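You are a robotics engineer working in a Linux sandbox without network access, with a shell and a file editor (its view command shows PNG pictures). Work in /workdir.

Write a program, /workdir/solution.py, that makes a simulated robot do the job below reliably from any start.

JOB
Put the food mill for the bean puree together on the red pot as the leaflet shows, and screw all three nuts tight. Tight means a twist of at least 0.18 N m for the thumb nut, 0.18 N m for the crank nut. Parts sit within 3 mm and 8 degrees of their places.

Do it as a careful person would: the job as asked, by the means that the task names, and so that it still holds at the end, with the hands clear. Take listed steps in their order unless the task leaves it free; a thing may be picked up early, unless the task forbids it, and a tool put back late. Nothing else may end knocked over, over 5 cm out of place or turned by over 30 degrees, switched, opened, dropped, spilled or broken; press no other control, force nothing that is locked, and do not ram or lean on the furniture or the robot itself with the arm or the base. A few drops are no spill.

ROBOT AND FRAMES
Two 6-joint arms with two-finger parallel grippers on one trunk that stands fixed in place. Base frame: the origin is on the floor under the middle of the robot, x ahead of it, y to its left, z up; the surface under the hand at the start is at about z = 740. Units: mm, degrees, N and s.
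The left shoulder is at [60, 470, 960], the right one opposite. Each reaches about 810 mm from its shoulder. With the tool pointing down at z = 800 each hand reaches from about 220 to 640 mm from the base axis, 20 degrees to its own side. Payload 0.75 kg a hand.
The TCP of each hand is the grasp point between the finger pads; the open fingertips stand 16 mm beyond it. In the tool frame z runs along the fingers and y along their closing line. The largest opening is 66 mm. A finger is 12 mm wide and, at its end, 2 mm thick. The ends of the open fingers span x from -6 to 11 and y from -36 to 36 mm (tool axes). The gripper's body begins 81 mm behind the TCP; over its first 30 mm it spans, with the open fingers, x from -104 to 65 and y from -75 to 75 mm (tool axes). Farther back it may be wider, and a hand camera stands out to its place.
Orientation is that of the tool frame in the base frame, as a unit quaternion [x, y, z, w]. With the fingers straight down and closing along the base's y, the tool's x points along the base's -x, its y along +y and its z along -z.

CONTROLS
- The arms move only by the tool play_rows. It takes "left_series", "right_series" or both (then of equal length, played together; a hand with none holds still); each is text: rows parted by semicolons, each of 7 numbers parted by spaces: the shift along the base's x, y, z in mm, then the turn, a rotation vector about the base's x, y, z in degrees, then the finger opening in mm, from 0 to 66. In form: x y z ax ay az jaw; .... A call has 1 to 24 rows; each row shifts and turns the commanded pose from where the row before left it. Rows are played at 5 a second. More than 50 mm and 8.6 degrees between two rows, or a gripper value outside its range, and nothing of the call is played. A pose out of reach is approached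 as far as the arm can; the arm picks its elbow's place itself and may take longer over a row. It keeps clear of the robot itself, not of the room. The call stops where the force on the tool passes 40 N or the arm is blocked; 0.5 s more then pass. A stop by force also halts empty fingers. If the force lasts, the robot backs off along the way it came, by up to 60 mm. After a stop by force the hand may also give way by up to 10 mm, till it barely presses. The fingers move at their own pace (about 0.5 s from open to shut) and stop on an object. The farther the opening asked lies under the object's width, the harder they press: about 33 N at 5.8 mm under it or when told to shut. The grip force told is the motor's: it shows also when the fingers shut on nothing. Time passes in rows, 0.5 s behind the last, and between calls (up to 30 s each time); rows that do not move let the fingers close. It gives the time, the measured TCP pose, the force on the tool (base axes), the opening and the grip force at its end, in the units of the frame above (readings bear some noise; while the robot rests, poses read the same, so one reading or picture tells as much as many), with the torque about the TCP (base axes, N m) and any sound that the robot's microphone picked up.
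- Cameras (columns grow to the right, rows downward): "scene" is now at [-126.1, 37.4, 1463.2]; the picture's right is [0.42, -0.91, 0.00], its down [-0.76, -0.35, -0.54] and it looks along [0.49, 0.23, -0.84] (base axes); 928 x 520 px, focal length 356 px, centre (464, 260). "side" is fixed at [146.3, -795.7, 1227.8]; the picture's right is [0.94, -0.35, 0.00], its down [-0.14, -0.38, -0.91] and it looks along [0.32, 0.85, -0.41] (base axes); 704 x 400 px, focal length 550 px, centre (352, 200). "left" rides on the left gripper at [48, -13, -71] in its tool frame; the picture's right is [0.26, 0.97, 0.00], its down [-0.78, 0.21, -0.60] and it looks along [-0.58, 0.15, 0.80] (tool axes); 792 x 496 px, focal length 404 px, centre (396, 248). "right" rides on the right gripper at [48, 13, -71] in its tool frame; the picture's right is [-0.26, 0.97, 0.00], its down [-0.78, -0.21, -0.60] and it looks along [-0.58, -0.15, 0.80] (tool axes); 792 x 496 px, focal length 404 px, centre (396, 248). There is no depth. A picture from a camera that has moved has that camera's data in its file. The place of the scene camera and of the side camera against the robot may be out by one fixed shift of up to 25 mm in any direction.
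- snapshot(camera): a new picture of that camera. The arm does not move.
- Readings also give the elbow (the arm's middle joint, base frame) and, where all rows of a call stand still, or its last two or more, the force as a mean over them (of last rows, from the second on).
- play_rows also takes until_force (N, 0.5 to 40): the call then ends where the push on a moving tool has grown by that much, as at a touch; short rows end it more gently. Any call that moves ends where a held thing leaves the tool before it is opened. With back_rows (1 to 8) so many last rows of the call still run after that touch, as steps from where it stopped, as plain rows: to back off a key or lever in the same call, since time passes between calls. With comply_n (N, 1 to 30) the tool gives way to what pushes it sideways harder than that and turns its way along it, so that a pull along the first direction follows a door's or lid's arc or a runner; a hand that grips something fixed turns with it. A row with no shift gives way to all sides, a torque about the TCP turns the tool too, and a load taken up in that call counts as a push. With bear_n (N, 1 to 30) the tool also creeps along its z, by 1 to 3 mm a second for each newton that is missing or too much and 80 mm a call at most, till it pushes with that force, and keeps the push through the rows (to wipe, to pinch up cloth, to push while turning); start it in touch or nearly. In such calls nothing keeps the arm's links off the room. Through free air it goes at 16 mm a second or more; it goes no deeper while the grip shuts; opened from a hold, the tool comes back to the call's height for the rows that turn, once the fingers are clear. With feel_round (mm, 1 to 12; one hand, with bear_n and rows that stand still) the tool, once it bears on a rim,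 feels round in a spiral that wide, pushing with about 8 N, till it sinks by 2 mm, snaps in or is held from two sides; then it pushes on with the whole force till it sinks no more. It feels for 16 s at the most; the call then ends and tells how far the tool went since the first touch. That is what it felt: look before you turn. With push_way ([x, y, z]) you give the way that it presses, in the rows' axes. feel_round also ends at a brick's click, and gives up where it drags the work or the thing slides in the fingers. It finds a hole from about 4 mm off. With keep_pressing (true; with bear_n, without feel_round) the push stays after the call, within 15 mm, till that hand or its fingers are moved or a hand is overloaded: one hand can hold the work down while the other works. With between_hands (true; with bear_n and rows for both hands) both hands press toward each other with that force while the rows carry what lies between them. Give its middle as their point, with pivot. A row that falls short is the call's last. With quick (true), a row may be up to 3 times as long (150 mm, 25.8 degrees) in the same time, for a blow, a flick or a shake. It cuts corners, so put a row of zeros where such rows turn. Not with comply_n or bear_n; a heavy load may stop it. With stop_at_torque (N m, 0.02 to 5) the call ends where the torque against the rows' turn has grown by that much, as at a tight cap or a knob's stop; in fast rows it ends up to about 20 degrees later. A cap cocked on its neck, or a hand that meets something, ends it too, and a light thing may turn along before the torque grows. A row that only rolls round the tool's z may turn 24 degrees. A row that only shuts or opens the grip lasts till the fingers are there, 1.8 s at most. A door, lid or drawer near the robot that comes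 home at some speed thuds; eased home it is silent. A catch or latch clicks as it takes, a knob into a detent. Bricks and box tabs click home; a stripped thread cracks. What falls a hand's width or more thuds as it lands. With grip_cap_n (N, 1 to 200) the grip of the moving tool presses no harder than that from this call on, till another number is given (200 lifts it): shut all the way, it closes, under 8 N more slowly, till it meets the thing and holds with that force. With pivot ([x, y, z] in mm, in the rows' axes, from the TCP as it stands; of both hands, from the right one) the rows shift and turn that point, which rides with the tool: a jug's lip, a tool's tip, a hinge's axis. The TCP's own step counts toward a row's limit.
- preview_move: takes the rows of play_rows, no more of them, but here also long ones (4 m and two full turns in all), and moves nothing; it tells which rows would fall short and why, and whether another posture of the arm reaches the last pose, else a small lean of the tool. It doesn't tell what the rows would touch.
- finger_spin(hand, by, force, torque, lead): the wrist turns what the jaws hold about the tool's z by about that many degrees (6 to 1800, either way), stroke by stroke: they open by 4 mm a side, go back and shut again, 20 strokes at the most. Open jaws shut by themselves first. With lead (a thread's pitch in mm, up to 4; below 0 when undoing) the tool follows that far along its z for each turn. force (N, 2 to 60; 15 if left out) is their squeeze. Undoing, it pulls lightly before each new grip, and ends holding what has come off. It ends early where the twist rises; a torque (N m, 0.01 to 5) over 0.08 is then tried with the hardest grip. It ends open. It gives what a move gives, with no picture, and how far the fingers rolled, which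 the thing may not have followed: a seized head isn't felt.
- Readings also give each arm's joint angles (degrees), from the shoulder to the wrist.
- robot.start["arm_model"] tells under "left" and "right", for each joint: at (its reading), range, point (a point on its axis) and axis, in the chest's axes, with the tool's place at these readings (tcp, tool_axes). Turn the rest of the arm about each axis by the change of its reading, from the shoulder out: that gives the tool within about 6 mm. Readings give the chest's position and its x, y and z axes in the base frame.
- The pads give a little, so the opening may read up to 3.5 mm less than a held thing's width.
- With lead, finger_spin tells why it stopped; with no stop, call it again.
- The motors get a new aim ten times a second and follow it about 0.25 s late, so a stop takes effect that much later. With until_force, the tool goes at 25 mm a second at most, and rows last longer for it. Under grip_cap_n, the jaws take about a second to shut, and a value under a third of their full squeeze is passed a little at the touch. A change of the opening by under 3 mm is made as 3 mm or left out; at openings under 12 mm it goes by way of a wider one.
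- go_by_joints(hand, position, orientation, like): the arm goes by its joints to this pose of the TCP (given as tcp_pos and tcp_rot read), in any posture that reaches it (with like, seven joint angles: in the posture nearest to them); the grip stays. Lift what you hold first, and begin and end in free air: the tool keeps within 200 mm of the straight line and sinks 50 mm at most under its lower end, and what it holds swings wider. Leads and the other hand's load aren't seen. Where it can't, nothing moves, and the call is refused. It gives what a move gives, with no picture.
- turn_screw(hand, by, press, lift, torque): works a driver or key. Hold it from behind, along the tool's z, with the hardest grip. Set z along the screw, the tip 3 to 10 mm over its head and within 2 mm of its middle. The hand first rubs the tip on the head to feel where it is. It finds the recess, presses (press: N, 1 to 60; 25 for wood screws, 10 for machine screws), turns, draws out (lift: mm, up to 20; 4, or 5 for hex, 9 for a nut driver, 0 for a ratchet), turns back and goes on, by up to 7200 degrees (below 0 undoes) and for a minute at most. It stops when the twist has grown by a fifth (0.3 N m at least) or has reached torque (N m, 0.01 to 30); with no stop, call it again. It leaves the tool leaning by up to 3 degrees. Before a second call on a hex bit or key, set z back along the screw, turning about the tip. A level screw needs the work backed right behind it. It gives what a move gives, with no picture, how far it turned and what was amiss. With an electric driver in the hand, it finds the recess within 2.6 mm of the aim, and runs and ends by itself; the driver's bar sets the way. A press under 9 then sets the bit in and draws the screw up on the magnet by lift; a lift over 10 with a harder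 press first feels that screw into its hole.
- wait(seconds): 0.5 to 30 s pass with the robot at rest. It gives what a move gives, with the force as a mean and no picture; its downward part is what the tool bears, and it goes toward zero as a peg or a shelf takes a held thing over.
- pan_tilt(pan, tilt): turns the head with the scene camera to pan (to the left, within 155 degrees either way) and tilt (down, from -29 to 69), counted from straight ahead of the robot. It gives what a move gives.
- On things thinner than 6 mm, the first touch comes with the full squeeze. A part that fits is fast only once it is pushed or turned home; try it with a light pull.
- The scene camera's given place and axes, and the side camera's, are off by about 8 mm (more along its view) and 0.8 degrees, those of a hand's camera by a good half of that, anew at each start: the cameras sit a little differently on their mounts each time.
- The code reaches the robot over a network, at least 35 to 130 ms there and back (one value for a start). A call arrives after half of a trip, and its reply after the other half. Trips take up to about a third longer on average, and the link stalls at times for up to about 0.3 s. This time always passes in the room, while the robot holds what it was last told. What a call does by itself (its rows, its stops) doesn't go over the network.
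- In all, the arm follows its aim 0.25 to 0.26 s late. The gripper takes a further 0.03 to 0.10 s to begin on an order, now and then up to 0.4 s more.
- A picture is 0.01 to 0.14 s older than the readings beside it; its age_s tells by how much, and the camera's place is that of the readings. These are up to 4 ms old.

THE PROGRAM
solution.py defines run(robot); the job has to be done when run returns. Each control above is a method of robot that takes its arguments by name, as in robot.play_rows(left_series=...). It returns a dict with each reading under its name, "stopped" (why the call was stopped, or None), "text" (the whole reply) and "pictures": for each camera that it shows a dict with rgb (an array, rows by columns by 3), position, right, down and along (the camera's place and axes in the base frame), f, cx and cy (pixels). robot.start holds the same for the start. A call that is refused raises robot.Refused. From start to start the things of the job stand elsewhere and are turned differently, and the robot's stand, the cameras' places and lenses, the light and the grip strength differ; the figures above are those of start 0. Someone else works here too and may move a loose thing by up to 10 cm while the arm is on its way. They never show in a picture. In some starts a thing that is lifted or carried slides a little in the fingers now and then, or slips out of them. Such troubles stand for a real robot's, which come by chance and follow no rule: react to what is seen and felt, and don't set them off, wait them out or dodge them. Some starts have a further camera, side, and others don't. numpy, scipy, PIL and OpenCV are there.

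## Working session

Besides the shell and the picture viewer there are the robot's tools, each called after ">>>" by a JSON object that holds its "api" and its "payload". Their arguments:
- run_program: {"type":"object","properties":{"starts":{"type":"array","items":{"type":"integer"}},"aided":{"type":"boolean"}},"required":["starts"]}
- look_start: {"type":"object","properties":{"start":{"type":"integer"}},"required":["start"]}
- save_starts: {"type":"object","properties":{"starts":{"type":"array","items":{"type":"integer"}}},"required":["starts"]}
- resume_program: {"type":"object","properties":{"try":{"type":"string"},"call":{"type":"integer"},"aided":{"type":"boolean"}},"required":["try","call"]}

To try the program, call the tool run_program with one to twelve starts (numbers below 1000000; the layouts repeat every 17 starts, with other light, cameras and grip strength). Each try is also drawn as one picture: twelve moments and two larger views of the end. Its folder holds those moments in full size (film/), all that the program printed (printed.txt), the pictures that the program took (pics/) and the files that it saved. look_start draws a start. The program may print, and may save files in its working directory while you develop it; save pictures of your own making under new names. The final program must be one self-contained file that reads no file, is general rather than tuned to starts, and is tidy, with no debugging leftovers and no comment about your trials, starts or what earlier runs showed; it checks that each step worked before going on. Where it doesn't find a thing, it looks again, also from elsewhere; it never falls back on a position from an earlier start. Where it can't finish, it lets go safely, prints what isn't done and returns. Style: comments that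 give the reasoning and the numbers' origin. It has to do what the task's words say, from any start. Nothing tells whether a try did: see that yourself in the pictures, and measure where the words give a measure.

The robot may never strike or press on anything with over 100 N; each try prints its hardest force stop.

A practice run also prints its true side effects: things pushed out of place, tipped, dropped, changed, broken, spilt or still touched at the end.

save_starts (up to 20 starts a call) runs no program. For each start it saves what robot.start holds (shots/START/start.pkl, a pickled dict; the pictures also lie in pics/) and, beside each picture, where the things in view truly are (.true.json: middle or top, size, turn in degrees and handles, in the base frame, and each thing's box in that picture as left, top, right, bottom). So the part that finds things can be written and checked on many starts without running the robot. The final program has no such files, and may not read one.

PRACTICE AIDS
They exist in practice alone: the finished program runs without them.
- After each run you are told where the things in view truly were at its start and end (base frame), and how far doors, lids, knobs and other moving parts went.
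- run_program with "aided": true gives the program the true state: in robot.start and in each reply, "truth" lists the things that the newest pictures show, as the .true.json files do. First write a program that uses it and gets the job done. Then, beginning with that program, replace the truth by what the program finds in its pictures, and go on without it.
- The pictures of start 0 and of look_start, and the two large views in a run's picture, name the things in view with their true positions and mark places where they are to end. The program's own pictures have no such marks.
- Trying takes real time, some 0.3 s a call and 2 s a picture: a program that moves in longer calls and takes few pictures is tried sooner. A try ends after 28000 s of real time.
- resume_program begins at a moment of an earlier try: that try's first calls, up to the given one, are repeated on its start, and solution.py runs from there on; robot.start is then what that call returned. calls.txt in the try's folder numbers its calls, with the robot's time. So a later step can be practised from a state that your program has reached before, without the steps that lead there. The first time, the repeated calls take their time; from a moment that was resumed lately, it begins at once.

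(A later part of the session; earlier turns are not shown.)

```bash
cd /workdir && cat dev/mock.py | head -220; ls runs | tail -20
```

```text
"""Kinematic dry run: python dev/mock.py LAYOUT[:seed] ... ; fake fits, real planning."""
exec(open('/workdir/dev/sim.py').read())
for _f in sorted(glob.glob('/workdir/src/z_*.py')): exec(compile(open(_f).read(),_f,'exec'))
import time,traceback
VERB=os.environ.get('V'); PSLIP=float(os.environ.get('SLIP',0)); PMOVE=float(os.environ.get('MOVE',0))
def note(*a):
    if VERB or a[0] in('plan','site','fork','TROUBLE','blocker'): LOG.append(' '.join(str(np.round(x,1) if isinstance(x,(float,np.floating,np.ndarray)) else x) for x in a))
def trace(*a): pass
def checkpoint(*a): pass
Arm.SAG=Arm.SAG*0; Arm.BAND=Arm.BAND*0; Arm.BAND_PER_LOAD=Arm.BAND_PER_LOAD*0
RealFinder=Finder; real_slopes=View.find_slopes
def quat(T):
    r=rotvec(T[:3,:3])*RAD; a=norm(r); return list(np.r_[r/max(a,1e-9)*np.sin(a/2),np.cos(a/2)])
def segdist(a,b,c,d):
    t=np.linspace(0,1,12)[:,None]; P=a+t*(b-a); Q=c+t*(d-c); return np.linalg.norm(P[:,None]-Q,axis=2).min()
def TH(p,T):
    t=Thing(p); t.T=T; return t
class Mock:
    class Refused(Exception): pass
    def __init__(s,n,seed=None):
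        s.start=pickle.load(open('/workdir/shots/%d/start.pkl'%n,'rb')); View.find_slopes=real_slopes
        s.w=World(s.start); s.hull=RealFinder(s.w,View('scene',s.start['pictures']['scene'])).table_top()
        f=glob.glob('/workdir/runs/018_start%d/survey.pkl'%n)
        if f:
            p=dict(pickle.load(open(f[0],'rb'))[1][0][1]); p['rgb']=cv2.imdecode(p['rgb'],1); s.hull=RealFinder(s.w,View('scene',p)).table_top()
        View.find_slopes=lambda v:None
        s.parts=[[p,T] for p,T in layout_things(n)]
        L=leaflet(n); pot=[T for p,T in s.parts if p is POT][0]
        s.parts.append([LEAFLET,upright((*L['centre'][:2],740),L['yaw']) if L['centre'][0]<1500 else upright((pot[0,3]+300,pot[1,3],740),-90)])
        s.rng=np.random.default_rng(seed); s.ev=np.random.default_rng(n+100*(seed or 0))
        if seed is not None: s.shuffle()
        s.first=[(p,T.copy()) for p,T in s.parts]
        s.T={h:from_quaternion(s.start[h+'_tcp_pos'],s.start[h+'_tcp_rot']) for h in('left','right')}
        s.C=dict(s.T); s.width={'left':66.,'right':66.}; s.held={'left':None,'right':None}; s.calls=s.rows=s.pics=0; s.warned={}; s.turn={}; s.twist=0
    def shuffle(s):
        for e in s.parts:
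            if e[0] is LEAFLET: continue
            for _ in range(200):
                big=e[0] in(POT,BOWL)
                T=upright(e[1][:3,3]+np.r_[s.rng.uniform(-1,1,2)*(35 if big else 80),0],yaw_of(e[1])+s.rng.uniform(-1,1)*(20 if big or e[0] is BAR else 180))
                room=Room(s.w,[TH(p,t) for p,t in s.parts if t is not e[1]])
                B=bodies_at(e[0],T)
                if room.gap_round(e[0],T)>22 and all(cv2.pointPolygonTest(s.hull,tuple(b[:2]),True)>min(b[3],60) for b in B) and min(norm((T[:3,3]-c.shoulder)[:2]) for c in s.w.chains.values())<680: e[1]=T; break
    def warn(s,key,text,val):
        if key not in s.warned: s.warned[key]=[val,len(LOG),text]; LOG.append('')
        w=s.warned[key]
        if val<=w[0]: w[0]=val; LOG[w[1]]='   !! %s %.1f (call %d)'%(text,val,s.calls)
    def reply(s,stopped=None):
        s.calls+=1; o={'stopped':stopped,'t':0,'pictures':{}}
        for h,T in s.T.items(): o.update({h+'_tcp_pos':list(T[:3,3]),h+'_tcp_rot':quat(T),h+'_gripper_width':s.width[h],h+'_ft_torque':list(-T[:3,2]*s.twist),h+'_wrist_force':[0,0,0]})
        return o
    def check(s,h):
        T=s.T[h]; held=s.held[h]; c=s.w.chains[h]; q=c.joints(T)
        if c.stretch(T)>598: s.warn((h,'reach',s.pics),h+' stretch',-c.stretch(T))
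        if np.any(q<c.limits[:,0]+2) or np.any(q>c.limits[:,1]-2): s.warn((h,'lim',s.pics),h+' limit %s'%q.round(),0)
        for e in s.parts:
            if held and e is held[0] or norm((e[1]-T)[:2,3])>420: continue
            R=Room(s.w,[TH(e[0],e[1])]); R.rings=R.rings[2:]
            near=norm((e[1]-T)[:2,3])<(130 if e[0] in(BOWL,POT) else 75 if e[0] is CRANK else 14)
            g=R.gaps(T,s.width[h])[:-1]
            if len(g) and g.min()<(-1 if near else 3): s.warn((h,e[0].name,s.pics),'%s hand near %s'%(h,e[0].name),g.min())
            if held and held[0][0] is not POT and norm((held[0][1]-s.pot()[1])[:2,3])>5 and not(held[0][0] is THUMB_NUT and 105<norm((held[0][1]-s.pot()[1])[:2,3])<121) or held and held[0][0] is POT:
                B=bodies_at(*held[0]); rr=R.rings[R.rings[:,4]>held[0][1][2,3]-3]
                if len(rr):
                    d=(np.hypot(B[:,:1]-rr[:,0],B[:,1:2]-rr[:,1])-B[:,3:4]-rr[:,3]).min()
                    if d<3: s.warn((h,'load',e[0].name,s.pics),'%s load near %s'%(held[0][0].name,e[0].name),d)
        g=Room(s.w,[]).gaps(T,s.width[h]).min()
        if g<4: s.warn((h,'stand',s.pics),h+' hand near stand',g)
        o='left' if h=='right' else 'right'
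        if norm((s.T[o]-T)[:3,3])<330:
            d=np.linalg.norm(carried(T,hand_points(round(s.width[h])))[:,None]-carried(s.T[o],hand_points(round(s.width[o]))),axis=2).min()
            if d<14: s.warn(('hands',),'hands close',d)
    def floor(s,e):
        d=norm((e[1]-s.pot()[1])[:2,3])
        if e[0] is POT or abs(d-STUD*(e[0] is THUMB_NUT))>8: return 740.
        return 740+SEAT[e[0]]+max(ON_THREAD.get(e[0],0)*(1-s.turn.get(id(e),0)/2160),0)
    def pot(s): return [e for e in s.parts if e[0] is POT][0]
    def play_rows(s,left_series=None,right_series=None,**opt):
        h='left' if left_series else 'right'; rows=[[float(x) for x in r.split()] for r in (left_series or right_series).split(';')]
        assert len(rows)<=24
        for r in rows:
            r=np.array(r); T=s.C[h]; roll=norm(np.cross(r[3:6],T[:3,2]))<.5 and norm(r[:3])<.1; s.rows+=1
            assert norm(r[:3])<=50 and norm(r[3:6])<=(24 if roll else 8.6) and 0<=r[6]<=66,r
            N=pose(turn=r[3:6])@T; N[:3,3]=T[:3,3]+r[:3]; s.C[h]=N; held=s.held[h]
            if held: N=shifted(N,UP*max(s.floor(held[0])-(N@held[1])[2,3],0))
            s.T[h]=N
            if held and held[0][0] is not POT and not roll and s.ev.random()<PSLIP and (N@held[1])[2,3]>s.floor(held[0])+8:
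                e=held[0]; e[1]=upright((*e[1][:2,3],s.floor(e)),yaw_of(e[1])); LOG.append('EVENT slip %s at %s'%(e[0].name,e[1][:3,3].round()))
                if s.floor(e)==740:
                    for _ in range(99):
                        if Room(s.w,[TH(p,t) for p,t in s.parts if t is not e[1]]).gap_round(e[0],e[1])>3: break
                        e[1]=shifted(e[1],np.r_[s.ev.normal(0,15,2),0])
                s.held[h]=None; s.width[h]=0.3; s.C[h]=N; return s.reply('x'*20+'the held thing left')
            if not held and not roll and norm(r[:3])>25 and s.ev.random()<PMOVE:
                e=s.parts[s.ev.integers(len(s.parts)-1)]
                if e[1][2,3]<741 and not(e[0] is POT and any(T[2,3]>745 for p,T in s.parts)):
                    for _ in range(50):
                        T=shifted(e[1],heading(s.ev.uniform(0,360))*s.ev.uniform(30,100)); B=bodies_at(e[0],T)
                        if Room(s.w,[TH(p,t) for p,t in s.parts if t is not e[1]]).gap_round(e[0],T)>15 and all(cv2.pointPolygonTest(s.hull,tuple(b[:2]),True)>min(b[3],60) for b in B):
                            LOG.append('EVENT move %s by %s'%(e[0].name,(T-e[1])[:2,3].round())); e[1]=T; break
            if held and r[6]>s.width[h]+1:
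                e=held[0]
                e[1]=upright((*e[1][:2,3],s.floor(e)),yaw_of(e[1])); s.held[h]=held=None
            if not held:
                s.width[h]=r[6]
                if r[6]==0:
                    tip=carried(N,PAD); best=[]
                    for e in s.parts:
                        p=carried(inv(e[1]),tip)
                        if e[0] is POT: best.append((abs(norm(p[:2])-92)+abs(p[2]-68)/3,e,6))
                        if e[0] is BAR: best.append((abs(p[1])+max(abs(p[0])-100,0)+abs(p[2]-8),e,26))
                        best+=[(norm(p-g.place-7*UP),e,g.width) for g in e[0].grips]
                    d,e,w=min(best,key=lambda b:b[0])
                    if d<12: s.held[h]=held=(e,inv(N)@e[1]); s.width[h]=w-1
            s.twist=.07 if roll and norm(r[3:6])>.1 else 0
            if held:
                e=held[0]; e[1]=N@held[1]
                if roll and e[0] in ON_THREAD:
                    s.turn[id(e)]=s.turn.get(id(e),0)+r[3:6]@T[:3,2]; s.twist+=max(s.turn[id(e)]-2160,0)*.02
                    if s.twist>.07+opt.get('stop_at_torque',9): s.C[h]=N; return s.reply('x'*20+'the torque grew')
            if not held and r[6]==66:
                for e in s.parts:
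                    p=carried(inv(e[1]),carried(N,PAD))
                    if e[0] is BAR and e[1][2,3]<741 and p[2]<14 and abs(p[0])<50 and abs(p[1])<21: e[1]=e[1]@pose((0,p[1]-21*np.sign(p[1]),0))
            if norm(r[:6])>0: s.check(h)
        return s.reply()
    def preview_move(s,**k): return s.reply()
    def pan_tilt(s,pan,tilt): return s.reply()
    def snapshot(s,camera):
        o=s.reply(); s.pics+=1; p=dict(s.start['pictures'][camera])
        E=s.T[camera]@s.w.mounts[camera] if camera!='scene' else pose((-126,22,1463))@upright((0,0,0),14)@pose(turn=(0,52,0))@np.array([[0,0,1,0],[-1,0,0,0],[0,-1,0,0],[0,0,0,1.]])
        p.update(position=E[:3,3],right=E[:3,0],down=E[:3,1],along=E[:3,2]); o['pictures'][camera]=p; return o
class Fit:
    def __init__(s,view,shape,guess,cov,others=()):
        s.camera,s.joints,s.given=view.camera,view.joints,view.given; s.T,s.support,s.shown=guess,0.,0.
        c=[]
        for p,T in M.parts:
            if p.shape is shape:
                T=inv(view.given)@T; off=yaw_of(inv(guess)@T); T=T@upright((0,0,0),wrap(off,p.period or 1e-3)-off); d=change_between(guess,T)
                c.append((d@np.linalg.solve(cov+np.eye(6)*.5,d),T))
        if not c: return
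        d,T=min(c,key=lambda e:e[0]); o=Outline(view,shape,T if d<40 else guess,others); s.shown=len(o)/max(o.possible,1)
        if d>40 or len(o)<12: return
        s.T,s.support=T,.7; s.root=np.linalg.cholesky(min(1,40/len(o))/.36*.7*o.gain.T@o.gain+1e-7*np.eye(6)).T; s.wish=np.zeros(6)
class Finder:
    def __init__(s,world,view): s.view=view; s.known=[]
    def table_top(s): return M.hull
    def explain(s,part,T): s.known.append((part,T))
    def search(s,part,area,allowed=None):
        return [(.5,T.copy()) for p,T in M.parts if p is part and T[2,3]<745 and np.all(T[:2,3]>area[0]) and np.all(T[:2,3]<area[1]) and not any(q is p and norm((U-T)[:3,3])<15 for q,U in s.known) and len(Outline(s.view,p.shape,inv(s.view.given)@T))>12]
best_yaw=lambda view,part,T,others:T
if os.environ.get('T'): exec(open(os.environ['T']).read())
for a in sys.argv[1:]:
    n,*seed=map(int,a.split(':')); LOG=[]; M=Mock(n,*seed); t0=time.process_time()
    try: (globals().get('main') or run)(M)
    except Exception: LOG.append(traceback.format_exc(limit=-3))
    print('=== %s calls %d rows %d pics %d cpu %.0f'%(a,M.calls,M.rows,M.pics,time.process_time()-t0)); print('\n'.join(l for l in LOG[:70] if os.environ.get('Q') is None or not l.startswith('plan')),flush=True)
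    im=plot(n,[e for e in M.first if e[0] is not LEAFLET],[e for e in M.parts if e[0] is not LEAFLET]); cv2.polylines(im,[np.array([px(p[0]) for p in M.hull])],True,(0,100,200),1); cv2.imwrite('/tmp/mock_%s.png'%a.replace(':','_'),im)
021_start3
021_start9
022_start3
023_start0
023_start10
023_start12
023_start8
024_start35
024_start36
024_start37
024_start38
024_start39
024_start40
024_start41
024_start43
024_start45
024_start47
024_start48
024_start49
025_start45
```

```bash
cd /workdir && sed -n '/checkpoint 6_/,$p' runs/024_start36/notes.txt | cut -c1-220 | head -150
```

```text
[373 843s] === checkpoint 6_1 call 373 cpu 209
[378 856s] plan thumb nut ('left', 315, 0, 0, False)
[381 862s]   moved thumb nut 0.54 0.65 [ 0.82 -1.19 -1.82  0.12  0.02  0.02]
[389 875s] gripped thumb nut 24.7 [-2.76 -0.    0.57]
[391 878s]   in hand was [ 1.95 -1.95 19.13] [ 0.  0. 45.]
[394 884s]   in hand was [ 2.36 -2.4  17.87] [ 0.89 -1.98 44.99]
[394 884s] seen [None, True, None, True]
[396 887s]   in hand was [ 2.55 -2.54 17.66] [ 0.87 -2.22 45.01]
[396 887s] seen [None, None, None, True]
[398 889s]   in hand was [ 2.55 -2.59 17.65] [ 0.69 -2.13 45.01]
[398 889s] seen [None, None, None, True]
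[401 894s] lined up [ 1.63 -1.44 14.73  0.04 -0.43 -0.04]
[402 897s] pushed to 3.3 [-2.64 -0.98 12.16  0.19  0.61  0.05]
[403 901s] pushed to 3.3 [-4.73 -1.93 12.24 -0.26  1.22  0.33]
[404 905s] pushed to 3.3 [-4.74 -1.84 12.26 -0.36  1.44 -0.01]
[406 906s]   in hand was [ 2.61 -2.66 17.57] [ 0.52 -2.   45.03]
[406 906s] seen [None, None, None, True]
[409 912s] lined up [ 0.17  0.7  17.35 -0.27  0.07 -0.22]
[410 915s] pushed to 3.3 [ 0.63 -0.3   6.13 -0.32 -0.14 -0.18]
[411 915s]   in hand was [ 2.54 -2.6  17.63] [ 0.7  -2.22 45.01]
[411 915s] inserted [ 0.41 -0.16  6.63  0.12  0.3  -0.16]
[413 925s] stroke 0.8 0.11 None
[418 933s] regrip: nut up 5.43 [390.32 282.15] err [-0.73 -0.82 -1.21 -0.39 -0.23] w 24.7 drag 0.09
[420 944s] stroke 1.71 0.02 None
[425 951s] regrip: nut up 5.07 [390.98 282.22] err [ 0.09 -0.14  0.97 -0.13  0.02] w 24.5 drag 0.07
[427 961s] stroke 2.63 0.14 None
[431 967s] regrip: nut up 4.49 [392.16 281.84] err [ 0.22  0.05  1.06 -0.21 -0.17] w 24.2 drag 0.06
[433 976s] stroke 3.55 0.05 None
[437 983s] regrip: nut up 3.38 [392.29 282.27] err [-0.22  0.2   1.59 -0.02 -0.02] w 24.7 drag 0.08
[439 994s] stroke 4.47 0.05 None
[443 1000s] regrip: nut up 2.43 [392.83 281.81] err [-0.59  0.6   2.33  0.02  0.09] w 25.0 drag 0.03
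[445 1008s] stroke 5.39 0.11 None
[450 1016s] regrip: nut up 1.0 [391.95 282.45] err [ 0.12 -0.48 -0.77  0.05  0.21] w 24.7 drag 0.01
[451 1023s] stroke 6.03 -0.23 eft hand): the torque grew by the amount asked; th
[455 1027s] regrip: nut up 0.55 [393.4  281.68] err [ 0.56 -0.47 -1.   -0.88 -0.58] w 24.7 drag 0.09
[458 1029s] tighten 0.07 [0.   0.24 0.26 0.32]
[463 1035s] seen [True, True, True, True, None]
[463 1035s] === checkpoint 7_1 call 463 cpu 214
[468 1060s] plan thumb nut ('left', 270, 10, 0, array([534., 332.]))
[476 1086s] gripped thumb nut 24.7 [ 0.4  -0.    0.78]
[478 1089s]   in hand was [ 0.    1.82 19.97] [ 7.85 -7.85 89.75]
[481 1097s]   in hand was [ 0.01  1.85 19.88] [ 7.32 -7.57 89.8 ]
[483 1102s] set down 0.33
[489 1114s] plan thumb nut ('left', 270, 0, 0, False)
[499 1131s] gripped thumb nut 23.8 [ 0.94 -0.    1.06]
[501 1134s]   in hand was [ 0.    0.94 18.64] [ 0.  0. 90.]
[503 1139s]   in hand was [-0.01  1.08 18.66] [-0.19  0.31 90.01]
[503 1139s] seen [None, True, True, True, None]
[505 1142s]   in hand was [ 0.07  0.55 19.13] [-0.42  0.31 89.96]
[505 1142s] seen [None, True, True, True, True]
[508 1146s]   in hand was [ 0.07  0.61 19.38] [-1.1   0.69 89.94]
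[508 1146s] seen [None, True, True, True, None]
[511 1151s] lined up [ 0.57  0.03 18.88  0.42 -0.08 -0.01]
[512 1154s] pushed to 3.3 [-0.5   0.22  6.22  0.36  0.13  0.  ]
[513 1154s]   in hand was [ 0.05  0.43 19.27] [-1.58  0.87 89.93]
[513 1154s] inserted [-0.37  0.06  6.12  0.17  0.04  0.05]
[515 1167s] stroke 0.84 0.09 None
[521 1176s] regrip: nut up 5.81 [378.83  56.49] err [ 0.16  0.44  0.53  0.49 -0.06] w 24.7 drag 0.05
[523 1184s] stroke 1.77 0.12 None
[528 1192s] regrip: nut up 4.38 [378.08  56.18] err [ 0.02  0.9   0.12  0.17 -0.51] w 24.7 drag 0.1
[530 1202s] stroke 2.68 0.06 None
[534 1209s] regrip: nut up 4.17 [377.37  55.93] err [-0.33  0.13  1.52 -0.12 -0.72] w 25.0 drag 0.02
[536 1221s] stroke 3.6 0.1 None
[541 1229s] regrip: nut up 3.02 [375.51  57.41] err [ 0.51 -1.16  1.44 -0.22 -0.65] w 24.7 drag 0.03
[543 1241s] stroke 4.52 0.03 None
[548 1249s] regrip: nut up 1.72 [372.78  58.16] err [ 0.33 -0.66  2.6  -0.21 -0.4 ] w 24.7 drag 0.04
[550 1260s] stroke 5.44 0.06 None
[556 1270s] regrip: nut up 1.07 [370.19  57.9 ] err [ 0.12 -0.46  0.84  0.08 -0.18] w 24.5 drag 0.08
[557 1276s] stroke 6.04 -0.21 eft hand): the torque grew by the amount asked; th
[561 1280s] regrip: nut up 0.38 [370.99  56.8 ] err [-0.07 -0.12  1.09  0.12  0.02] w 24.5 drag 0.09
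[564 1283s] tighten 0.05 [0.   0.23 0.27 0.3 ]
[569 1290s] seen [None, True, True, True, True, True]
[569 1290s] === checkpoint 8_1 call 569 cpu 247
[569 1290s] bowl askew -4.23
[578 1304s] gripped bridge bar 25.4 [-0.95  0.   -0.6 ]
[585 1312s] seen [True, True, True, True, None, True]
[585 1312s] bowl askew -2.81
[594 1325s] gripped bridge bar 25.7 [-0.03 -0.   -1.24]
[601 1333s] seen [True, True, True, True, None, True]
[601 1333s] bowl askew -0.09
[605 1343s] plan crank ('left', 0, 0, 0, False)
[615 1360s] gripped crank 23.0 [-1.45  0.    1.57]
[617 1363s]   in hand was [30.95  0.   16.63] [0. 0. 0.]
[619 1369s]   in hand was [31.02  0.   16.7 ] [-0.41  0.41 -0.84]
[619 1369s] seen [None, True, True, None, None, None]
[621 1371s]   in hand was [31.13  0.14 16.22] [-0.02 -0.52 -0.46]
[621 1371s] seen [None, True, True, None, None, None]
[623 1374s]   in hand was [30.76  0.12 16.47] [ 0.14 -0.4  -0.43]
[623 1374s] seen [None, True, True, None, None, None]
[623 1374s] lined up [-0.38 -0.37 19.72 -0.04 -0.59 -0.01]
[624 1376s] pushed to 8 [-0.66 -0.45  7.54 -0.33  0.09 -0.11]
[625 1379s] pushed to -3.0 [ 1.06  0.83 -0.65 -0.11 -0.18 -0.21]
[626 1379s]   in hand was [30.74 -0.   16.67] [ 0.02  0.09 -0.67]
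[626 1379s] inserted [ 0.89  0.5   0.15 -0.35  1.04  0.02]
[630 1385s] seen [True, True, True, True, None, True]
[630 1385s] placed crank [ 0.76 -0.24  0.14] 0.61 -0.08
[630 1385s] === checkpoint 9_1 call 630 cpu 254
[630 1385s] fork 21.47 [379.48  96.66 891.97] [ 0.07  0.94 -0.34]
[630 1385s] rolls 51.44 (-166.0, -13.563040866975797)
[635 1424s] plan crank nut ('left', 300, 28, 0, array([548., 276.]))
[643 1462s] gripped crank nut 26.9 [-0.73  0.   -0.06]
[645 1466s]   in hand was [-1.8   3.12 22.86] [ 14.65 -25.37  58.76]
[648 1474s]   in hand was [-1.23  2.28 22.28] [ 14.6  -24.75  58.63]
[650 1479s] set down -0.02
[656 1493s] plan crank nut ('left', 315, 0, 0, False)
[666 1510s] gripped crank nut 25.9 [-0.64 -0.   -0.52]
[668 1513s]   in hand was [ 0.45 -0.45 21.22] [ 0.  0. 45.]
[671 1520s]   in hand was [ 0.37 -0.36 21.54] [-0.14  0.43 45.  ]
[671 1520s] seen [None, True, True, True, True, None, True]
[673 1522s]   in hand was [ 0.44 -0.49 20.94] [ 0.35 -0.38 45.01]
[673 1522s] seen [None, True, True, True, True, None, True]
[676 1527s]   in hand was [ 0.44 -0.43 21.11] [ 0.22 -0.53 45.  ]
[676 1527s] seen [None, True, True, True, True, None, True]
[676 1527s] lined up [-0.34  0.   18.63 -0.12 -0.26  0.05]
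[677 1531s] pushed to 3.3 [-0.04 -0.32  6.64 -0.17 -0.03  0.04]
[678 1531s]   in hand was [ 0.56 -0.61 20.76] [ 0.05 -0.48 45.01]
[678 1531s] inserted [-0.04 -0.36  6.65 -0.41 -0.15  0.04]
[681 1539s] knob [ 4.37  0.2  -0.65  0.41  0.01 -0.35]
[683 1543s] knob [-0.52 -1.66 -0.04 -0.11 -0.12  1.86]
[686 1550s] stroke 0.32 0.05 None
[691 1556s] regrip: nut up 6.76 [385.79 167.77] err [ 1.11 -0.34  1.55 -0.11  0.35] w 26.4 drag 0.04
[692 1562s] stroke 0.74 0.12 None
[698 1569s] regrip: nut up 5.81 [387.24 167.3 ] err [ 0.44 -0.45 -0.02  0.33 -0.03] w 26.9 drag 0.02
[699 1572s] stroke 1.16 0.1 None
[703 1577s] regrip: nut up 5.61 [387.07 167.09] err [-0.99  0.44 -0.49  0.74  0.24] w 26.9 drag 0.02
[704 1582s] stroke 1.58 0.04 None
[708 1586s] regrip: nut up 5.17 [385.89 166.91] err [-0.24  0.4  -0.49  0.64  0.29] w 26.6 drag 0.06
[709 1590s] stroke 2.01 0.11 None
[713 1595s] regrip: nut up 4.86 [385.87 166.74] err [-0.11  0.72 -0.15  0.8   0.34] w 26.4 drag 0.04
[714 1600s] stroke 2.43 0.09 None
[718 1605s] regrip: nut up 4.15 [385.62 167.08] err [ 0.31  0.97 -0.    0.85  0.19] w 26.4 drag 0.06
[719 1610s] stroke 2.85 0.09 None
[723 1614s] regrip: nut up 3.91 [385.92 168.05] err [-0.29 -0.51  0.74  0.83  0.18] w 26.6 drag 0.11
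[724 1619s] stroke 3.27 0.08 None
[728 1624s] regrip: nut up 3.56 [385.84 166.82] err [-0.41  1.51  0.61  1.05  0.32] w 26.9 drag 0.03
[729 1630s] stroke 3.7 0.05 None
[733 1634s] regrip: nut up 2.76 [385.58 167.17] err [-0.22  1.13  2.11  0.99  0.21] w 26.9 drag 0.07
[734 1640s] stroke 4.12 0.04 None
[738 1644s] regrip: nut up 2.68 [385.95 166.57] err [-0.5   1.53  1.8   0.98  0.21] w 26.4 drag 0.01
[739 1649s] stroke 4.55 0.06 None
[745 1657s] regrip: nut up 2.14 [385.57 166.87] err [-0.25  0.06 -1.39  0.18  0.03] w 26.2 drag 0.06
[746 1662s] stroke 4.97 0.12 None
[752 1670s] regrip: nut up 1.81 [385.72 166.97] err [ 0.04 -0.88  2.67 -0.28 -0.56] w 26.4 drag 0.1
[753 1674s] stroke 5.39 0.09 None
[758 1680s] regrip: nut up 1.28 [387.23 167.19] err [-0.18  0.49 -1.46  0.01  0.61] w 26.9 drag 0.07
[759 1686s] stroke 5.8 0.09 None
[765 1693s] regrip: nut up 0.77 [387.12 166.58] err [ 0.9  -0.7  -1.    0.22 -0.13] w 26.9 drag 0.05
[766 1698s] stroke 6.1 -0.12 eft hand): the torque grew by the amount asked; th
[770 1701s] regrip: nut up 0.84 [386.78 166.27] err [-0.81 -0.79 -1.25  0.5  -0.04] w 26.6 drag 0.09
[795 1723s] tighten 0.06 [0.   0.09 0.12 0.12 0.1  0.16 0.14 0.16 0.16 0.13 0.19 0.18 0.2  0.17 0.18 0.22 0.21 0.27 0.21 0.26 0.22 0.26 0.28 0.21 0.28 0.27]
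```

```bash
cd /workdir && cat dev/t_creep.py; cat runs/025_start45/notes.txt | cut -c1-200 | head -40; cat dev/t_twist.py; python dev/t_twist.py runs/024_start3[69] runs/024_start4[389] runs/023_* 2>&1 | cut -c1-200 | head -60
```

```text
def main(robot):
    job=Job(robot); arm=job.left
    def show(tag): note(tag,'tips',carried(arm.tool,(0,0,16)),'q',arm.q,'aim-q',arm.aim-arm.q,'way',arm.way)
    for place in ((530,308,930),(405,50,930),(400,333,930)):
        T=upright(place,bearing(np.array(place)-arm.chain.shoulder))@DOWN
        for mode in ('down','down+centre','up','up+centre'):
            arm.swing(shifted(T,UP*(25 if 'down' in mode else -25)))
            arm.glide(T); arm.settle(T,within=1.,tries=2); show('%s %s'%(place,mode))
            if 'centre' in mode:
                arm.way[:]=0; new=arm.q+arm.lead(arm.q,arm.way); A,B=arm.chain.tool(arm.aim),arm.chain.tool(new)
                arm.play([np.r_[(B-A)[:3,3],rotvec((B@inv(A))[:3,:3])],np.zeros(6)]); arm.aim=new; show('  centred')
            robot.wait(seconds=4); arm.play([np.zeros(6)]); show('  waited')
            arm.roll(-166); show('  back')
            arm.roll(166,11.); show('  stroke')
            arm.roll(-166); show('  back')
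            arm.roll(0,11.); show('  half')
[3 7s] (530, 308, 930) down tips [529.39 307.64 915.3 ] q [18.98 30.17 71.05  0.23 78.74 -0.51] aim-q [-0.18 -0.41 -1.07 -0.01  0.12  0.23] way [-1.  1. -1.  1.  1. -1.]
[5 12s]   waited tips [530.12 307.73 915.4 ] q [18.95 30.22 70.96  0.21 78.68 -0.54] aim-q [-0.15 -0.46 -0.97  0.    0.18  0.26] way [-1.  1. -1.  1.  1. -1.]
[6 14s]   back tips [529.97 308.11 915.9 ] q [ 19.01  30.35  70.63   0.    79.13 165.4 ] aim-q [-0.2  -0.59 -0.65  0.21 -0.27  0.  ] way [-1.  1. -1.  1.  1.  0.]
[8 22s]   stroke tips [532.36 307.   915.1 ] q [  18.93   30.59   70.38    0.27   78.71 -164.8 ] aim-q [-0.12 -0.84 -0.39 -0.05  0.15  0.  ] way [-1.  1. -1.  1.  1.  0.]
[9 26s]   back tips [530.83 307.69 914.8 ] q [ 18.97  30.69  70.27   0.12  79.26 164.76] aim-q [-0.17 -0.93 -0.29  0.09 -0.4   0.  ] way [-1.  1. -1.  1.  1.  0.]
[10 29s]   half tips [530.96 307.64 913.8 ] q [18.91 30.64 70.55  0.25 78.88  1.03] aim-q [-0.11 -0.88 -0.57 -0.03 -0.02  0.  ] way [-1.  1. -1.  1.  1.  0.]
[12 34s] (530, 308, 930) down+centre tips [530.83 307.39 914.  ] q [19.06 30.47 70.8  -0.02 78.62 -0.27] aim-q [ 0.18 -0.41 -0.17  0.12 -0.12  0.08] way [ 1.  1.  1.  1. -1. -1.]
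[13 35s]   centred tips [530.63 306.86 914.  ] q [19.08 30.45 70.83  0.1  78.59 -0.39] aim-q [-0.02 -1.14 -0.65 -0.12  0.03  0.12] way [0. 0. 0. 0. 0. 0.]
[15 40s]   waited tips [530.72 306.73 914.  ] q [19.04 30.47 70.81  0.21 78.58 -0.59] aim-q [ 0.02 -1.15 -0.63 -0.23  0.04  0.31] way [0. 0. 0. 0. 0. 0.]
[16 42s]   back tips [531.93 307.19 913.8 ] q [ 19.09  30.44  70.89  -0.13  78.22 165.04] aim-q [-0.03 -1.13 -0.71  0.11  0.4   0.  ] way [0. 0. 0. 0. 0. 0.]
[18 50s]   stroke tips [532.66 307.43 914.8 ] q [  19.1    30.48   70.62   -0.29   78.38 -164.28] aim-q [-0.04 -1.17 -0.44  0.27  0.24  0.  ] way [0. 0. 0. 0. 0. 0.]
[19 53s]   back tips [532.03 307.19 914.3 ] q [ 19.09  30.44  70.79  -0.13  78.31 164.56] aim-q [-0.02 -1.13 -0.61  0.11  0.31  0.  ] way [0. 0. 0. 0. 0. 0.]
[20 57s]   half tips [528.71 307.21 914.5 ] q [19.13 30.4  70.83  0.06 79.12  1.51] aim-q [-0.06 -1.09 -0.65 -0.08 -0.5   0.  ] way [0. 0. 0. 0. 0. 0.]
[22 61s] (530, 308, 930) up tips [529.83 307.28 912.6 ] q [19.04 30.6  70.86  0.15 78.75 -0.58] aim-q [-0.2  -1.91 -1.07  0.12  0.12  0.25] way [-1. -1. -1.  1.  1.  1.]
[24 67s]   waited tips [530.43 307.16 914.4 ] q [19.05 30.37 70.88  0.1  78.61 -0.42] aim-q [-0.21 -1.69 -1.09  0.18  0.26  0.09] way [-1. -1. -1.  1.  1.  1.]
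[25 69s]   back tips [530.92 306.66 916.3 ] q [ 19.08  30.44  70.4    0.11  79.04 165.45] aim-q [-0.24 -1.75 -0.61  0.16 -0.17  0.  ] way [-1. -1. -1.  1.  1.  0.]
[27 76s]   stroke tips [530.83 307.24 919.3 ] q [  18.99   30.21   70.2     0.19   79.41 -164.6 ] aim-q [-0.15 -1.53 -0.41  0.08 -0.53  0.  ] way [-1. -1. -1.  1.  1.  0.]
[28 80s]   back tips [531.6 307.1 919.7] q [ 18.96  30.13  70.27   0.22  79.14 164.73] aim-q [-0.13 -1.44 -0.47  0.05 -0.27  0.  ] way [-1. -1. -1.  1.  1.  0.]
[29 83s]   half tips [531.42 307.32 920.2 ] q [18.98 30.04 70.33  0.15 79.14  1.46] aim-q [-0.14 -1.35 -0.53  0.13 -0.27  0.  ] way [-1. -1. -1.  1.  1.  0.]
[31 88s] (530, 308, 930) up+centre tips [529.77 308.72 913.9 ] q [19.01 30.1  71.45 -0.15 78.24 -0.41] aim-q [ 0.2  -1.9  -1.07 -0.12  0.12  0.25] way [ 1. -1. -1. -1.  1.  1.]
[32 89s]   centred tips [529.23 308.46 914.1 ] q [18.96 30.06 71.48  0.1  78.33 -0.52] aim-q [ 0.06 -1.12 -0.64 -0.25 -0.09  0.11] way [0. 0. 0. 0. 0. 0.]
[34 94s]   waited tips [529.56 308.06 914.8 ] q [19.   30.03 71.39  0.08 78.34 -0.47] aim-q [ 0.02 -1.09 -0.55 -0.23 -0.09  0.06] way [0. 0. 0. 0. 0. 0.]
[35 96s]   back tips [531.35 309.46 914.7 ] q [ 18.97  30.14  71.22  -0.37  78.19 165.58] aim-q [ 0.05 -1.2  -0.39  0.22  0.05  0.  ] way [0. 0. 0. 0. 0. 0.]
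[37 104s]   stroke tips [530.93 309.06 915.3 ] q [  19.02   30.11   71.15   -0.36   78.37 -164.69] aim-q [-0.01 -1.18 -0.31  0.21 -0.12  0.  ] way [0. 0. 0. 0. 0. 0.]
[38 108s]   back tips [530.42 308.96 915.4 ] q [ 19.05  30.05  71.24  -0.36  78.38 164.83] aim-q [-0.04 -1.11 -0.41  0.21 -0.13  0.  ] way [0. 0. 0. 0. 0. 0.]
[39 111s]   half tips [528.73 308.16 914.7 ] q [19.01 29.95 71.54  0.09 78.38  1.04] aim-q [ 0.01 -1.01 -0.71 -0.25 -0.13  0.  ] way [0. 0. 0. 0. 0. 0.]
[41 117s] (405, 50, 930) down tips [404.49  49.5  914.2 ] q [50.57 41.39 51.62  0.26 86.74 -0.11] aim-q [-0.2  -2.1  -0.18  0.12 -0.12  0.25] way [-1. -1.  1.  1. -1.  1.]
[43 122s]   waited tips [404.4   50.23 913.2 ] q [50.57 41.28 52.    0.16 86.51 -0.11] aim-q [-0.2  -1.99 -0.57  0.22  0.11  0.25] way [-1. -1.  1.  1. -1.  1.]
[44 124s]   back tips [405.06  50.77 913.5 ] q [ 50.38  41.22  52.06   0.4   86.47 165.52] aim-q [-0.01 -1.93 -0.62 -0.02  0.15  0.  ] way [-1. -1.  1.  1. -1.  0.]
[46 132s]   stroke tips [408.96  53.18 916.6 ] q [  49.93   40.82   52.2     0.33   86.22 -164.89] aim-q [ 0.44 -1.52 -0.77  0.05  0.4   0.  ] way [-1. -1.  1.  1. -1.  0.]
[47 136s]   back tips [408.21  53.74 917.1 ] q [ 49.95  40.86  52.03   0.33  86.65 164.94] aim-q [ 0.42 -1.57 -0.59  0.05 -0.03  0.  ] way [-1. -1.  1.  1. -1.  0.]
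[48 139s]   half tips [407.79  53.73 917.5 ] q [49.96 40.79 52.07  0.42 86.68  1.52] aim-q [ 0.41 -1.5  -0.64 -0.03 -0.06  0.  ] way [-1. -1.  1.  1. -1.  0.]
[52 147s] (405, 50, 930) down+centre tips [403.37  50.51 913.4 ] q [50.68 41.36 51.83  0.05 86.92  0.11] aim-q [ 0.2  -2.1  -0.65  0.12  0.12  0.12] way [ 1. -1.  1.  1.  1.  1.]
[53 148s]   centred tips [403.53  49.99 913.  ] q [50.74 41.29 52.03 -0.05 86.57  0.43] aim-q [-0.06 -1.21 -0.83  0.1   0.34 -0.32] way [0. 0. 0. 0. 0. 0.]
[55 153s]   waited tips [403.2  50.1 912.7] q [50.74 41.32 52.03  0.   86.65  0.43] aim-q [-0.06 -1.24 -0.83  0.05  0.27 -0.32] way [0. 0. 0. 0. 0. 0.]
[56 155s]   back tips [402.98  50.07 909.3 ] q [ 50.72  41.31  52.7    0.11  85.95 165.46] aim-q [-0.04 -1.23 -1.5  -0.06  0.96  0.  ] way [0. 0. 0. 0. 0. 0.]
[58 163s]   stroke tips [404.08  51.04 912.  ] q [  50.73   41.21   52.37   -0.32   86.36 -164.63] aim-q [-0.05 -1.13 -1.17  0.37  0.56  0.  ] way [0. 0. 0. 0. 0. 0.]
[59 166s]   back tips [403.27  51.42 909.5 ] q [ 50.63  41.22  52.83   0.03  86.06 164.55] aim-q [ 0.05 -1.14 -1.63  0.01  0.85  0.  ] way [0. 0. 0. 0. 0. 0.]
[60 170s]   half tips [402.51  51.54 913.8 ] q [50.64 41.19 52.06  0.15 87.06  1.09] aim-q [ 0.04 -1.11 -0.86 -0.1  -0.15  0.  ] way [0. 0. 0. 0. 0. 0.]
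[62 174s] (405, 50, 930) up tips [404.44  50.62 913.1 ] q [50.66 41.37 51.88 -0.15 86.7  -0.25] aim-q [-0.25 -2.1  -1.08  0.03  0.12  0.25] way [-1. -1. -1. -1.  1.  1.]
import re,glob,sys,numpy as np
def wrap(a): return (a+180)%360-180
for run in sys.argv[1:]:
    tr={}
    try: lines=open(run+'/truth.txt').read().splitlines()
    except OSError: continue
    for l in lines:
        m=re.match(r'(\d+) (.*?) \[(.*?)\] yaw (\S+) tilt (\S+)',l); tr.setdefault(int(m[1]),[]).append((m[2],np.array(eval(m[3])),float(m[4])))
    def rel(c,name,near):
        while c not in tr: c-=1
        nuts=[t for t in tr[c] if t[0]==name]; base=[t for t in tr[c] if t[0]==('mill bowl' if name=='thumb nut' else 'mill paddle')]
        if not nuts or not base: return np.nan
        n=min(nuts,key=lambda t:np.linalg.norm(t[1][:2]-near)); return n[2]-base[0][2]
    for l in open(run+'/notes.txt'):
        m=re.match(r'\[(\d+) \d+s\] (.*)',l)
        if not m: continue
        c,t=int(m[1]),m[2]
        if t.startswith('gripped'): name=t[8:17]
        if t.startswith('inserted'): c0=c
        if t.startswith('regrip'): near=np.array([float(x) for x in re.search(r'\[(.*?)\]',t)[1].split()])
        if t.startswith('tighten'):
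            drag=float(t.split()[1]); tw=[float(x) for x in re.search(r'\[(.*?)\]',t)[1].split()]
            r0=rel(c0,name,near); d=[wrap(r0-rel(c-len(tw)+1+i,name,near)) for i in range(len(tw))]
            print(run[-11:],name[:5],'drag',drag,' '.join('%.0f:%.2f'%(a,b) for a,b in zip(d,tw)))
024_start36 thumb drag 0.07 9:0.00 12:0.24 15:0.26 18:0.32
024_start36 thumb drag 0.05 6:0.00 8:0.23 11:0.27 13:0.30
024_start36 crank drag 0.06 6:0.00 6:0.09 8:0.12 11:0.12 14:0.10 17:0.16 20:0.14 22:0.16 26:0.16 29:0.13 33:0.19 34:0.18 38:0.20 41:0.17 45:0.18 47:0.22 51:0.21 53:0.27 57:0.21 59:0.26 62:0.22 65:0.26
024_start39 thumb drag 0.08 8:0.00 11:0.21 13:0.30 16:0.40
024_start39 thumb drag 0.1 5:0.00 4:0.15 7:0.26 10:0.26 12:0.29 15:0.32
024_start39 crank drag 0.07 35:0.00 35:0.12 35:0.15 36:0.15 37:0.23 41:0.23 43:0.24 47:0.24 49:0.19 51:0.28 54:0.25 56:0.24 58:0.31 59:0.27
024_start43 thumb drag 0.07 8:0.00 8:0.21 10:0.31 13:0.34
024_start43 thumb drag 0.07 4:0.00 6:0.22 8:0.24 10:0.25 11:0.28 13:0.32
024_start43 crank drag 0.06 32:0.00 32:0.08 32:0.03 32:0.10 32:0.16 35:0.21 37:0.18 37:0.08 37:0.11 38:0.18 40:0.24 43:0.24 45:0.25 47:0.27 51:0.30
024_start49 thumb drag 0.06 5:0.00 5:0.10 5:0.13 6:0.21 9:0.28 12:0.32
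024_start49 thumb drag 0.09 7:0.00 7:-0.12 7:0.14 9:0.25 12:0.31
024_start49 crank drag 0.07 27:0.00 27:0.10 27:0.12 28:0.17 32:0.21 34:0.18 38:0.22 41:0.21 44:0.21 47:0.26 50:0.28 53:0.24 57:0.26 58:0.28 62:0.30
/023_start0 thumb drag 0.07 8:0.00 9:0.27 10:0.20 11:0.18 13:0.32 15:0.38
/023_start0 thumb drag 0.06 8:0.00 8:0.26 10:0.27 13:0.29
/023_start0 crank drag 0.05 41:0.00 41:0.09 41:0.16 41:0.17 43:0.22 45:0.25 49:0.23 52:0.22 55:0.25 57:0.27 60:0.21 63:0.27 64:0.23 64:0.27 64:0.25 67:0.29 69:0.25 73:0.28 75:0.35
023_start10 thumb drag 0.07 8:0.00 8:0.23 10:0.28 12:0.36
023_start10 thumb drag 0.07 14:0.00 14:0.11 14:0.29 16:0.38
023_start10 crank drag 0.07 44:0.00 44:0.04 45:0.16 44:0.13 44:0.26 47:0.23 50:0.21 50:0.24 50:0.20 50:0.17 50:0.21 51:0.22 51:0.25 51:0.40
023_start12 thumb drag 0.06 3:0.00 6:0.26 9:0.22 13:0.32 13:0.26
023_start12 thumb drag 0.05 4:0.00 4:0.14 4:0.19 6:0.24 9:0.24 11:0.31 14:0.38
023_start12 crank drag 0.06 28:0.00 28:0.04 28:0.09 28:0.14 31:0.19 35:0.15 37:0.22 39:0.22 41:0.25 45:0.24 48:0.22 51:0.26 52:0.23 55:0.23 58:0.27 60:0.30
/023_start8 thumb drag 0.07 12:0.00 12:0.06 12:0.19 13:0.27 16:0.34
/023_start8 thumb drag 0.08 3:0.00 5:0.21 8:0.25 10:0.28 13:0.39
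/023_start8 crank drag 0.09 27:0.00 27:0.03 26:0.13 26:0.18 28:0.13 31:0.21 33:0.22 37:0.22 40:0.18 43:0.22 45:0.28 49:0.23 51:0.28 54:0.25 57:0.30 60:0.33
```

```bash
cd /workdir && grep -h -E "tighten|TROUBLE" runs/024_start48/notes.txt runs/024_start37/notes.txt runs/024_start45/notes.txt runs/024_start41/notes.txt| cut -c1-260; python dev/t_twist.py runs/024_start48 runs/024_start37 2>&1 | cut -c1-330; grep -m3 -h "grip" runs/024_start48/calls.txt | head -3; ls runs/024_start48 | head -30
```

```text
[372 793s] TROUBLE the left arm was stopped: stopped in row 1 (left hand): the held thing left the tool; the commanded pose is now the measured one
[398 836s] TROUBLE the left arm was stopped: stopped in row 9 (left hand): the held thing left the tool; the commanded pose is now the measured one
[451 937s] TROUBLE the bridge bar is not where it was
[482 996s] TROUBLE the left arm was stopped: stopped in row 8 (left hand): the held thing left the tool; the commanded pose is now the measured one
[506 1038s] TROUBLE the left arm was stopped: stopped in row 8 (left hand): the held thing left the tool; the commanded pose is now the measured one
[530 1079s] TROUBLE the left arm was stopped: stopped in row 8 (left hand): the held thing left the tool; the commanded pose is now the measured one
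[374 775s] tighten 0.05 [0.   0.17 0.26 0.3  0.35]
[477 980s] tighten 0.06 [0.   0.48 0.51]
[668 1345s] tighten 0.06 [0.   0.08 0.11 0.14 0.2  0.17 0.15 0.11 0.18 0.23 0.2  0.2  0.21 0.19 0.22 0.26 0.23 0.25 0.27 0.25 0.29 0.23 0.25 0.25 0.22 0.26]
[681 1371s] TROUBLE the crank nut is not where it was
[358 779s] TROUBLE the thumb nut is not seen on its thread
[418 897s] TROUBLE the thumb nut does not go on to its seat
[423 906s] TROUBLE the left arm was stopped: stopped in row 7 (left hand): the force on the tool passed its limit at 40 N (the readings are from after the stop); the commanded pose is now the measured one
[426 911s] TROUBLE the left arm was stopped: stopped in row 7 (left hand): the force on the tool passed its limit at 43 N (the readings are from after the stop); the commanded pose is now the measured one
[429 916s] TROUBLE the left arm was stopped: stopped in row 7 (left hand): the force on the tool passed its limit at 44 N (the readings are from after the stop); the commanded pose is now the measured one
[432 920s] TROUBLE the left arm was stopped: stopped in row 7 (left hand): the force on the tool passed its limit at 42 N (the readings are from after the stop); the commanded pose is now the measured one
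[72 188s] TROUBLE the right arm was stopped: stopped in row 6 (right hand): the held thing left the tool; the commanded pose is now the measured one
[342 736s] TROUBLE the bridge bar does not go on to its seat
[483 1028s] tighten 0.05 [0.   0.21 0.32 0.37]
[543 1149s] TROUBLE the thumb nut is not seen on its thread
[552 1165s] TROUBLE the thumb nut is not where it was
[560 1179s] TROUBLE the thumb nut is not where it was
[568 1193s] TROUBLE the thumb nut is not where it was
[576 1207s] TROUBLE the thumb nut is not where it was
[584 1221s] TROUBLE the thumb nut is not where it was
024_start37 thumb drag 0.05 4:0.00 6:0.17 10:0.26 13:0.30 16:0.35
024_start37 thumb drag 0.06 19:0.00 21:0.48 23:0.51
024_start37 crank drag 0.06 12:0.00 12:0.08 14:0.11 16:0.14 19:0.20 21:0.17 24:0.15 27:0.11 30:0.18 33:0.23 36:0.20 40:0.20 42:0.21 45:0.19 45:0.22 48:0.26 50:0.23 52:0.25 55:0.27 58:0.25 60:0.29 62:0.23 64:0.25 65:0.25 66:0.22 67:0.26
calls.txt
ck_1_0.pkl
ck_2_0.pkl
ck_3_0.pkl
ck_4_0.pkl
ck_5_0.pkl
ck_6_0.pkl
ck_6_1.pkl
ck_6_2.pkl
ck_6_3.pkl
ck_6_4.pkl
ck_6_5.pkl
film
film.png
fit_0004.jpg
fit_0006.jpg
fit_0008.jpg
fit_0011.jpg
fit_0014.jpg
fit_0020.jpg
fit_0024.jpg
fit_0032.jpg
fit_0035.jpg
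fit_0040.jpg
fit_0054.jpg
fit_0058.jpg
fit_0061.jpg
fit_0064.jpg
fit_0068.jpg
fit_0070.jpg
```

```bash
cd /workdir && sed -n '/checkpoint 5_/,/checkpoint 6_/p' runs/024_start40/notes.txt | cut -c1-200 | grep -v "in hand\|seen" | head -50; sed -n '/checkpoint 5_/,/checkpoint 6_/p' runs/024_start41/notes.txt | cut -c1-200 | grep -v "in hand\|seen" | head -50
```

```text
[231 465s] === checkpoint 5_0 call 231 cpu 68
[235 476s] plan bridge bar ('left', 180, 0, 0, False)
[243 489s] gripped bridge bar 25.7 [-0.06 -0.    0.96]
[254 507s] lined up [-0.72  0.02 25.93 -0.04 -0.15 -0.05]
[255 510s] pushed to 15 [-0.44  0.73 17.08  0.33 -0.18 -0.09]
[256 513s] pushed to -3.0 [-0.73  1.07 10.39  0.99 -0.07  0.01]
[257 516s] pushed to -3.0 [-0.58  1.32 10.32  0.97  0.17  0.01]
[258 520s] pushed to -3.0 [-0.55  1.38 10.2   1.31  0.4   0.21]
[263 528s] lined up [-0.32 -0.38 27.82 -0.4  -0.42  0.3 ]
[264 530s] pushed to 15 [-0.54  0.72 15.4   0.11 -0.37 -0.01]
[265 533s] pushed to -3.0 [-0.73  1.5  10.42  0.87 -0.29 -0.03]
[266 537s] pushed to -3.0 [-0.77  1.51 10.4   0.98  0.27 -0.16]
[267 541s] pushed to -3.0 [-0.8   1.6  10.27  0.77  0.34  0.06]
[270 544s] lined up [ 0.48 -0.4  28.76 -0.1  -0.11 -0.33]
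[271 547s] pushed to 15 [-0.04 -0.16 15.24 -0.21 -0.08 -0.13]
[272 550s] pushed to -3.0 [-2.06  1.62 10.63  0.72  0.41  0.06]
[273 554s] pushed to -3.0 [-1.18  1.75 10.35  0.94  0.33 -0.05]
[274 558s] pushed to -3.0 [-0.71  1.66 10.15  1.    0.18 -0.05]
[278 563s] lined up [ 0.64 -0.19 25.6  -0.19 -0.11  0.04]
[279 565s] pushed to 15 [-0.44  0.78 16.45  0.1   0.03  0.01]
[280 568s] pushed to -3.0 [-1.01  1.42 10.47  0.69  0.28 -0.02]
[281 572s] pushed to -3.0 [-0.93  1.46 10.42  1.05  0.27  0.09]
[282 576s] pushed to -3.0 [-0.93  1.53 10.18  0.8   0.24  0.35]
[282 576s] TROUBLE the bridge bar does not go on to its seat
[288 591s] set down -0.89
[295 603s] === checkpoint 5_1 call 295 cpu 73
[298 609s] plan bridge bar ('left', 180, 0, 0, False)
[306 622s] gripped bridge bar 25.7 [ 0.63 -0.    0.76]
[319 644s] lined up [ 0.01  1.38 25.77  0.41 -0.35 -0.02]
[320 646s] pushed to 15 [ 0.26 -1.02 15.64 -0.4  -0.54 -0.01]
[321 649s] pushed to -3.0 [-0.68  0.72 10.52  0.6  -0.19  0.01]
[322 653s] pushed to -3.0 [ 0.08  1.63 10.13  0.54 -0.05 -0.09]
[323 657s] pushed to -3.0 [0.26 1.71 9.83 0.48 0.09 0.01]
[328 664s] lined up [-0.3  -2.31 27.93 -0.41  0.01  0.06]
[329 667s] pushed to 15 [-0.05  0.18 13.86 -0.15  0.02  0.01]
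[330 669s] pushed to -3.0 [-0.83  0.31 -0.36  0.36  0.06  0.06]
[331 669s] inserted [-0.36  0.33 -0.18  0.29  0.01  0.05]
[335 676s] placed bridge bar [-0.22 -0.57 -0.38] 0.34 -0.09
[335 676s] === checkpoint 6_1 call 335 cpu 77
[288 619s] === checkpoint 5_1 call 288 cpu 145
[292 628s] plan bridge bar ('left', 0, 0, 8, False)
[302 644s] gripped bridge bar 25.8 [-1.13  0.    0.81]
[311 660s] lined up [ 0.23  0.32 26.29 -0.18 -0.23  0.2 ]
[312 663s] pushed to 15 [-0.09 -0.25 15.03  0.38 -0.01 -0.16]
[313 666s] pushed to -3.0 [ 1.42  1.13  9.7   1.01 -0.68 -0.1 ]
[314 670s] pushed to -3.0 [ 2.55  1.81  9.47  1.32 -1.17 -0.2 ]
[315 674s] pushed to -3.0 [ 2.94  1.82  8.95  1.16 -1.17  0.13]
[320 682s] lined up [ 0.11  0.33 27.23  0.24 -0.22  0.12]
[321 685s] pushed to 15 [-1.16 -1.1  15.31 -0.41 -0.04 -0.18]
[322 688s] pushed to -3.0 [ 1.31  1.01  9.68  0.37 -1.04 -0.1 ]
[323 692s] pushed to -3.0 [ 2.34  1.51  9.09  0.69 -1.06 -0.01]
[324 695s] pushed to -3.0 [ 2.58  1.63  8.79  0.76 -1.15  0.16]
[329 703s] lined up [-0.52  0.46 26.26 -0.58 -0.08  0.48]
[330 705s] pushed to 15 [-0.68 -0.17 12.91 -0.07  0.22 -0.01]
[331 708s] pushed to -3.0 [ 2.08  1.68  9.17  0.89 -0.78 -0.23]
[332 712s] pushed to -3.0 [ 2.25  1.72  8.97  1.04 -0.95 -0.07]
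[333 716s] pushed to -3.0 [ 2.44  1.51  8.57  1.03 -0.95  0.09]
[338 723s] lined up [ 0.39  0.78 29.68  0.22 -0.02  0.38]
[339 725s] pushed to 15 [-0.53 -0.88 15.46 -0.34 -0.09 -0.1 ]
[340 728s] pushed to -3.0 [ 1.54  1.78 10.31  0.45 -0.92  0.01]
[341 732s] pushed to -3.0 [ 1.73  1.74 10.34  0.87 -0.85 -0.21]
[342 736s] pushed to -3.0 [ 1.8   1.67 10.04  1.01 -1.02  0.03]
[342 736s] TROUBLE the bridge bar does not go on to its seat
[350 755s] set down -1.2
[357 766s] === checkpoint 5_2 call 357 cpu 150
[360 771s] plan bridge bar ('left', 0, 0, 8, False)
[368 784s] gripped bridge bar 26.0 [ 0.87  0.   -0.12]
[377 800s] lined up [-0.35 -0.08 25.73  0.5   0.05 -0.08]
[378 803s] pushed to 15 [ 0.44 -1.26 17.7  -0.16  0.06 -0.25]
[379 806s] pushed to -3.0 [-0.55 -0.19  0.91  0.15  0.04 -0.3 ]
[380 806s] inserted [-0.71  0.25  0.5   0.05  0.53  0.13]
[384 811s] placed bridge bar [ 0.48 -0.17 -0.05] 0.44 0.01
[384 811s] === checkpoint 6_2 call 384 cpu 153
```

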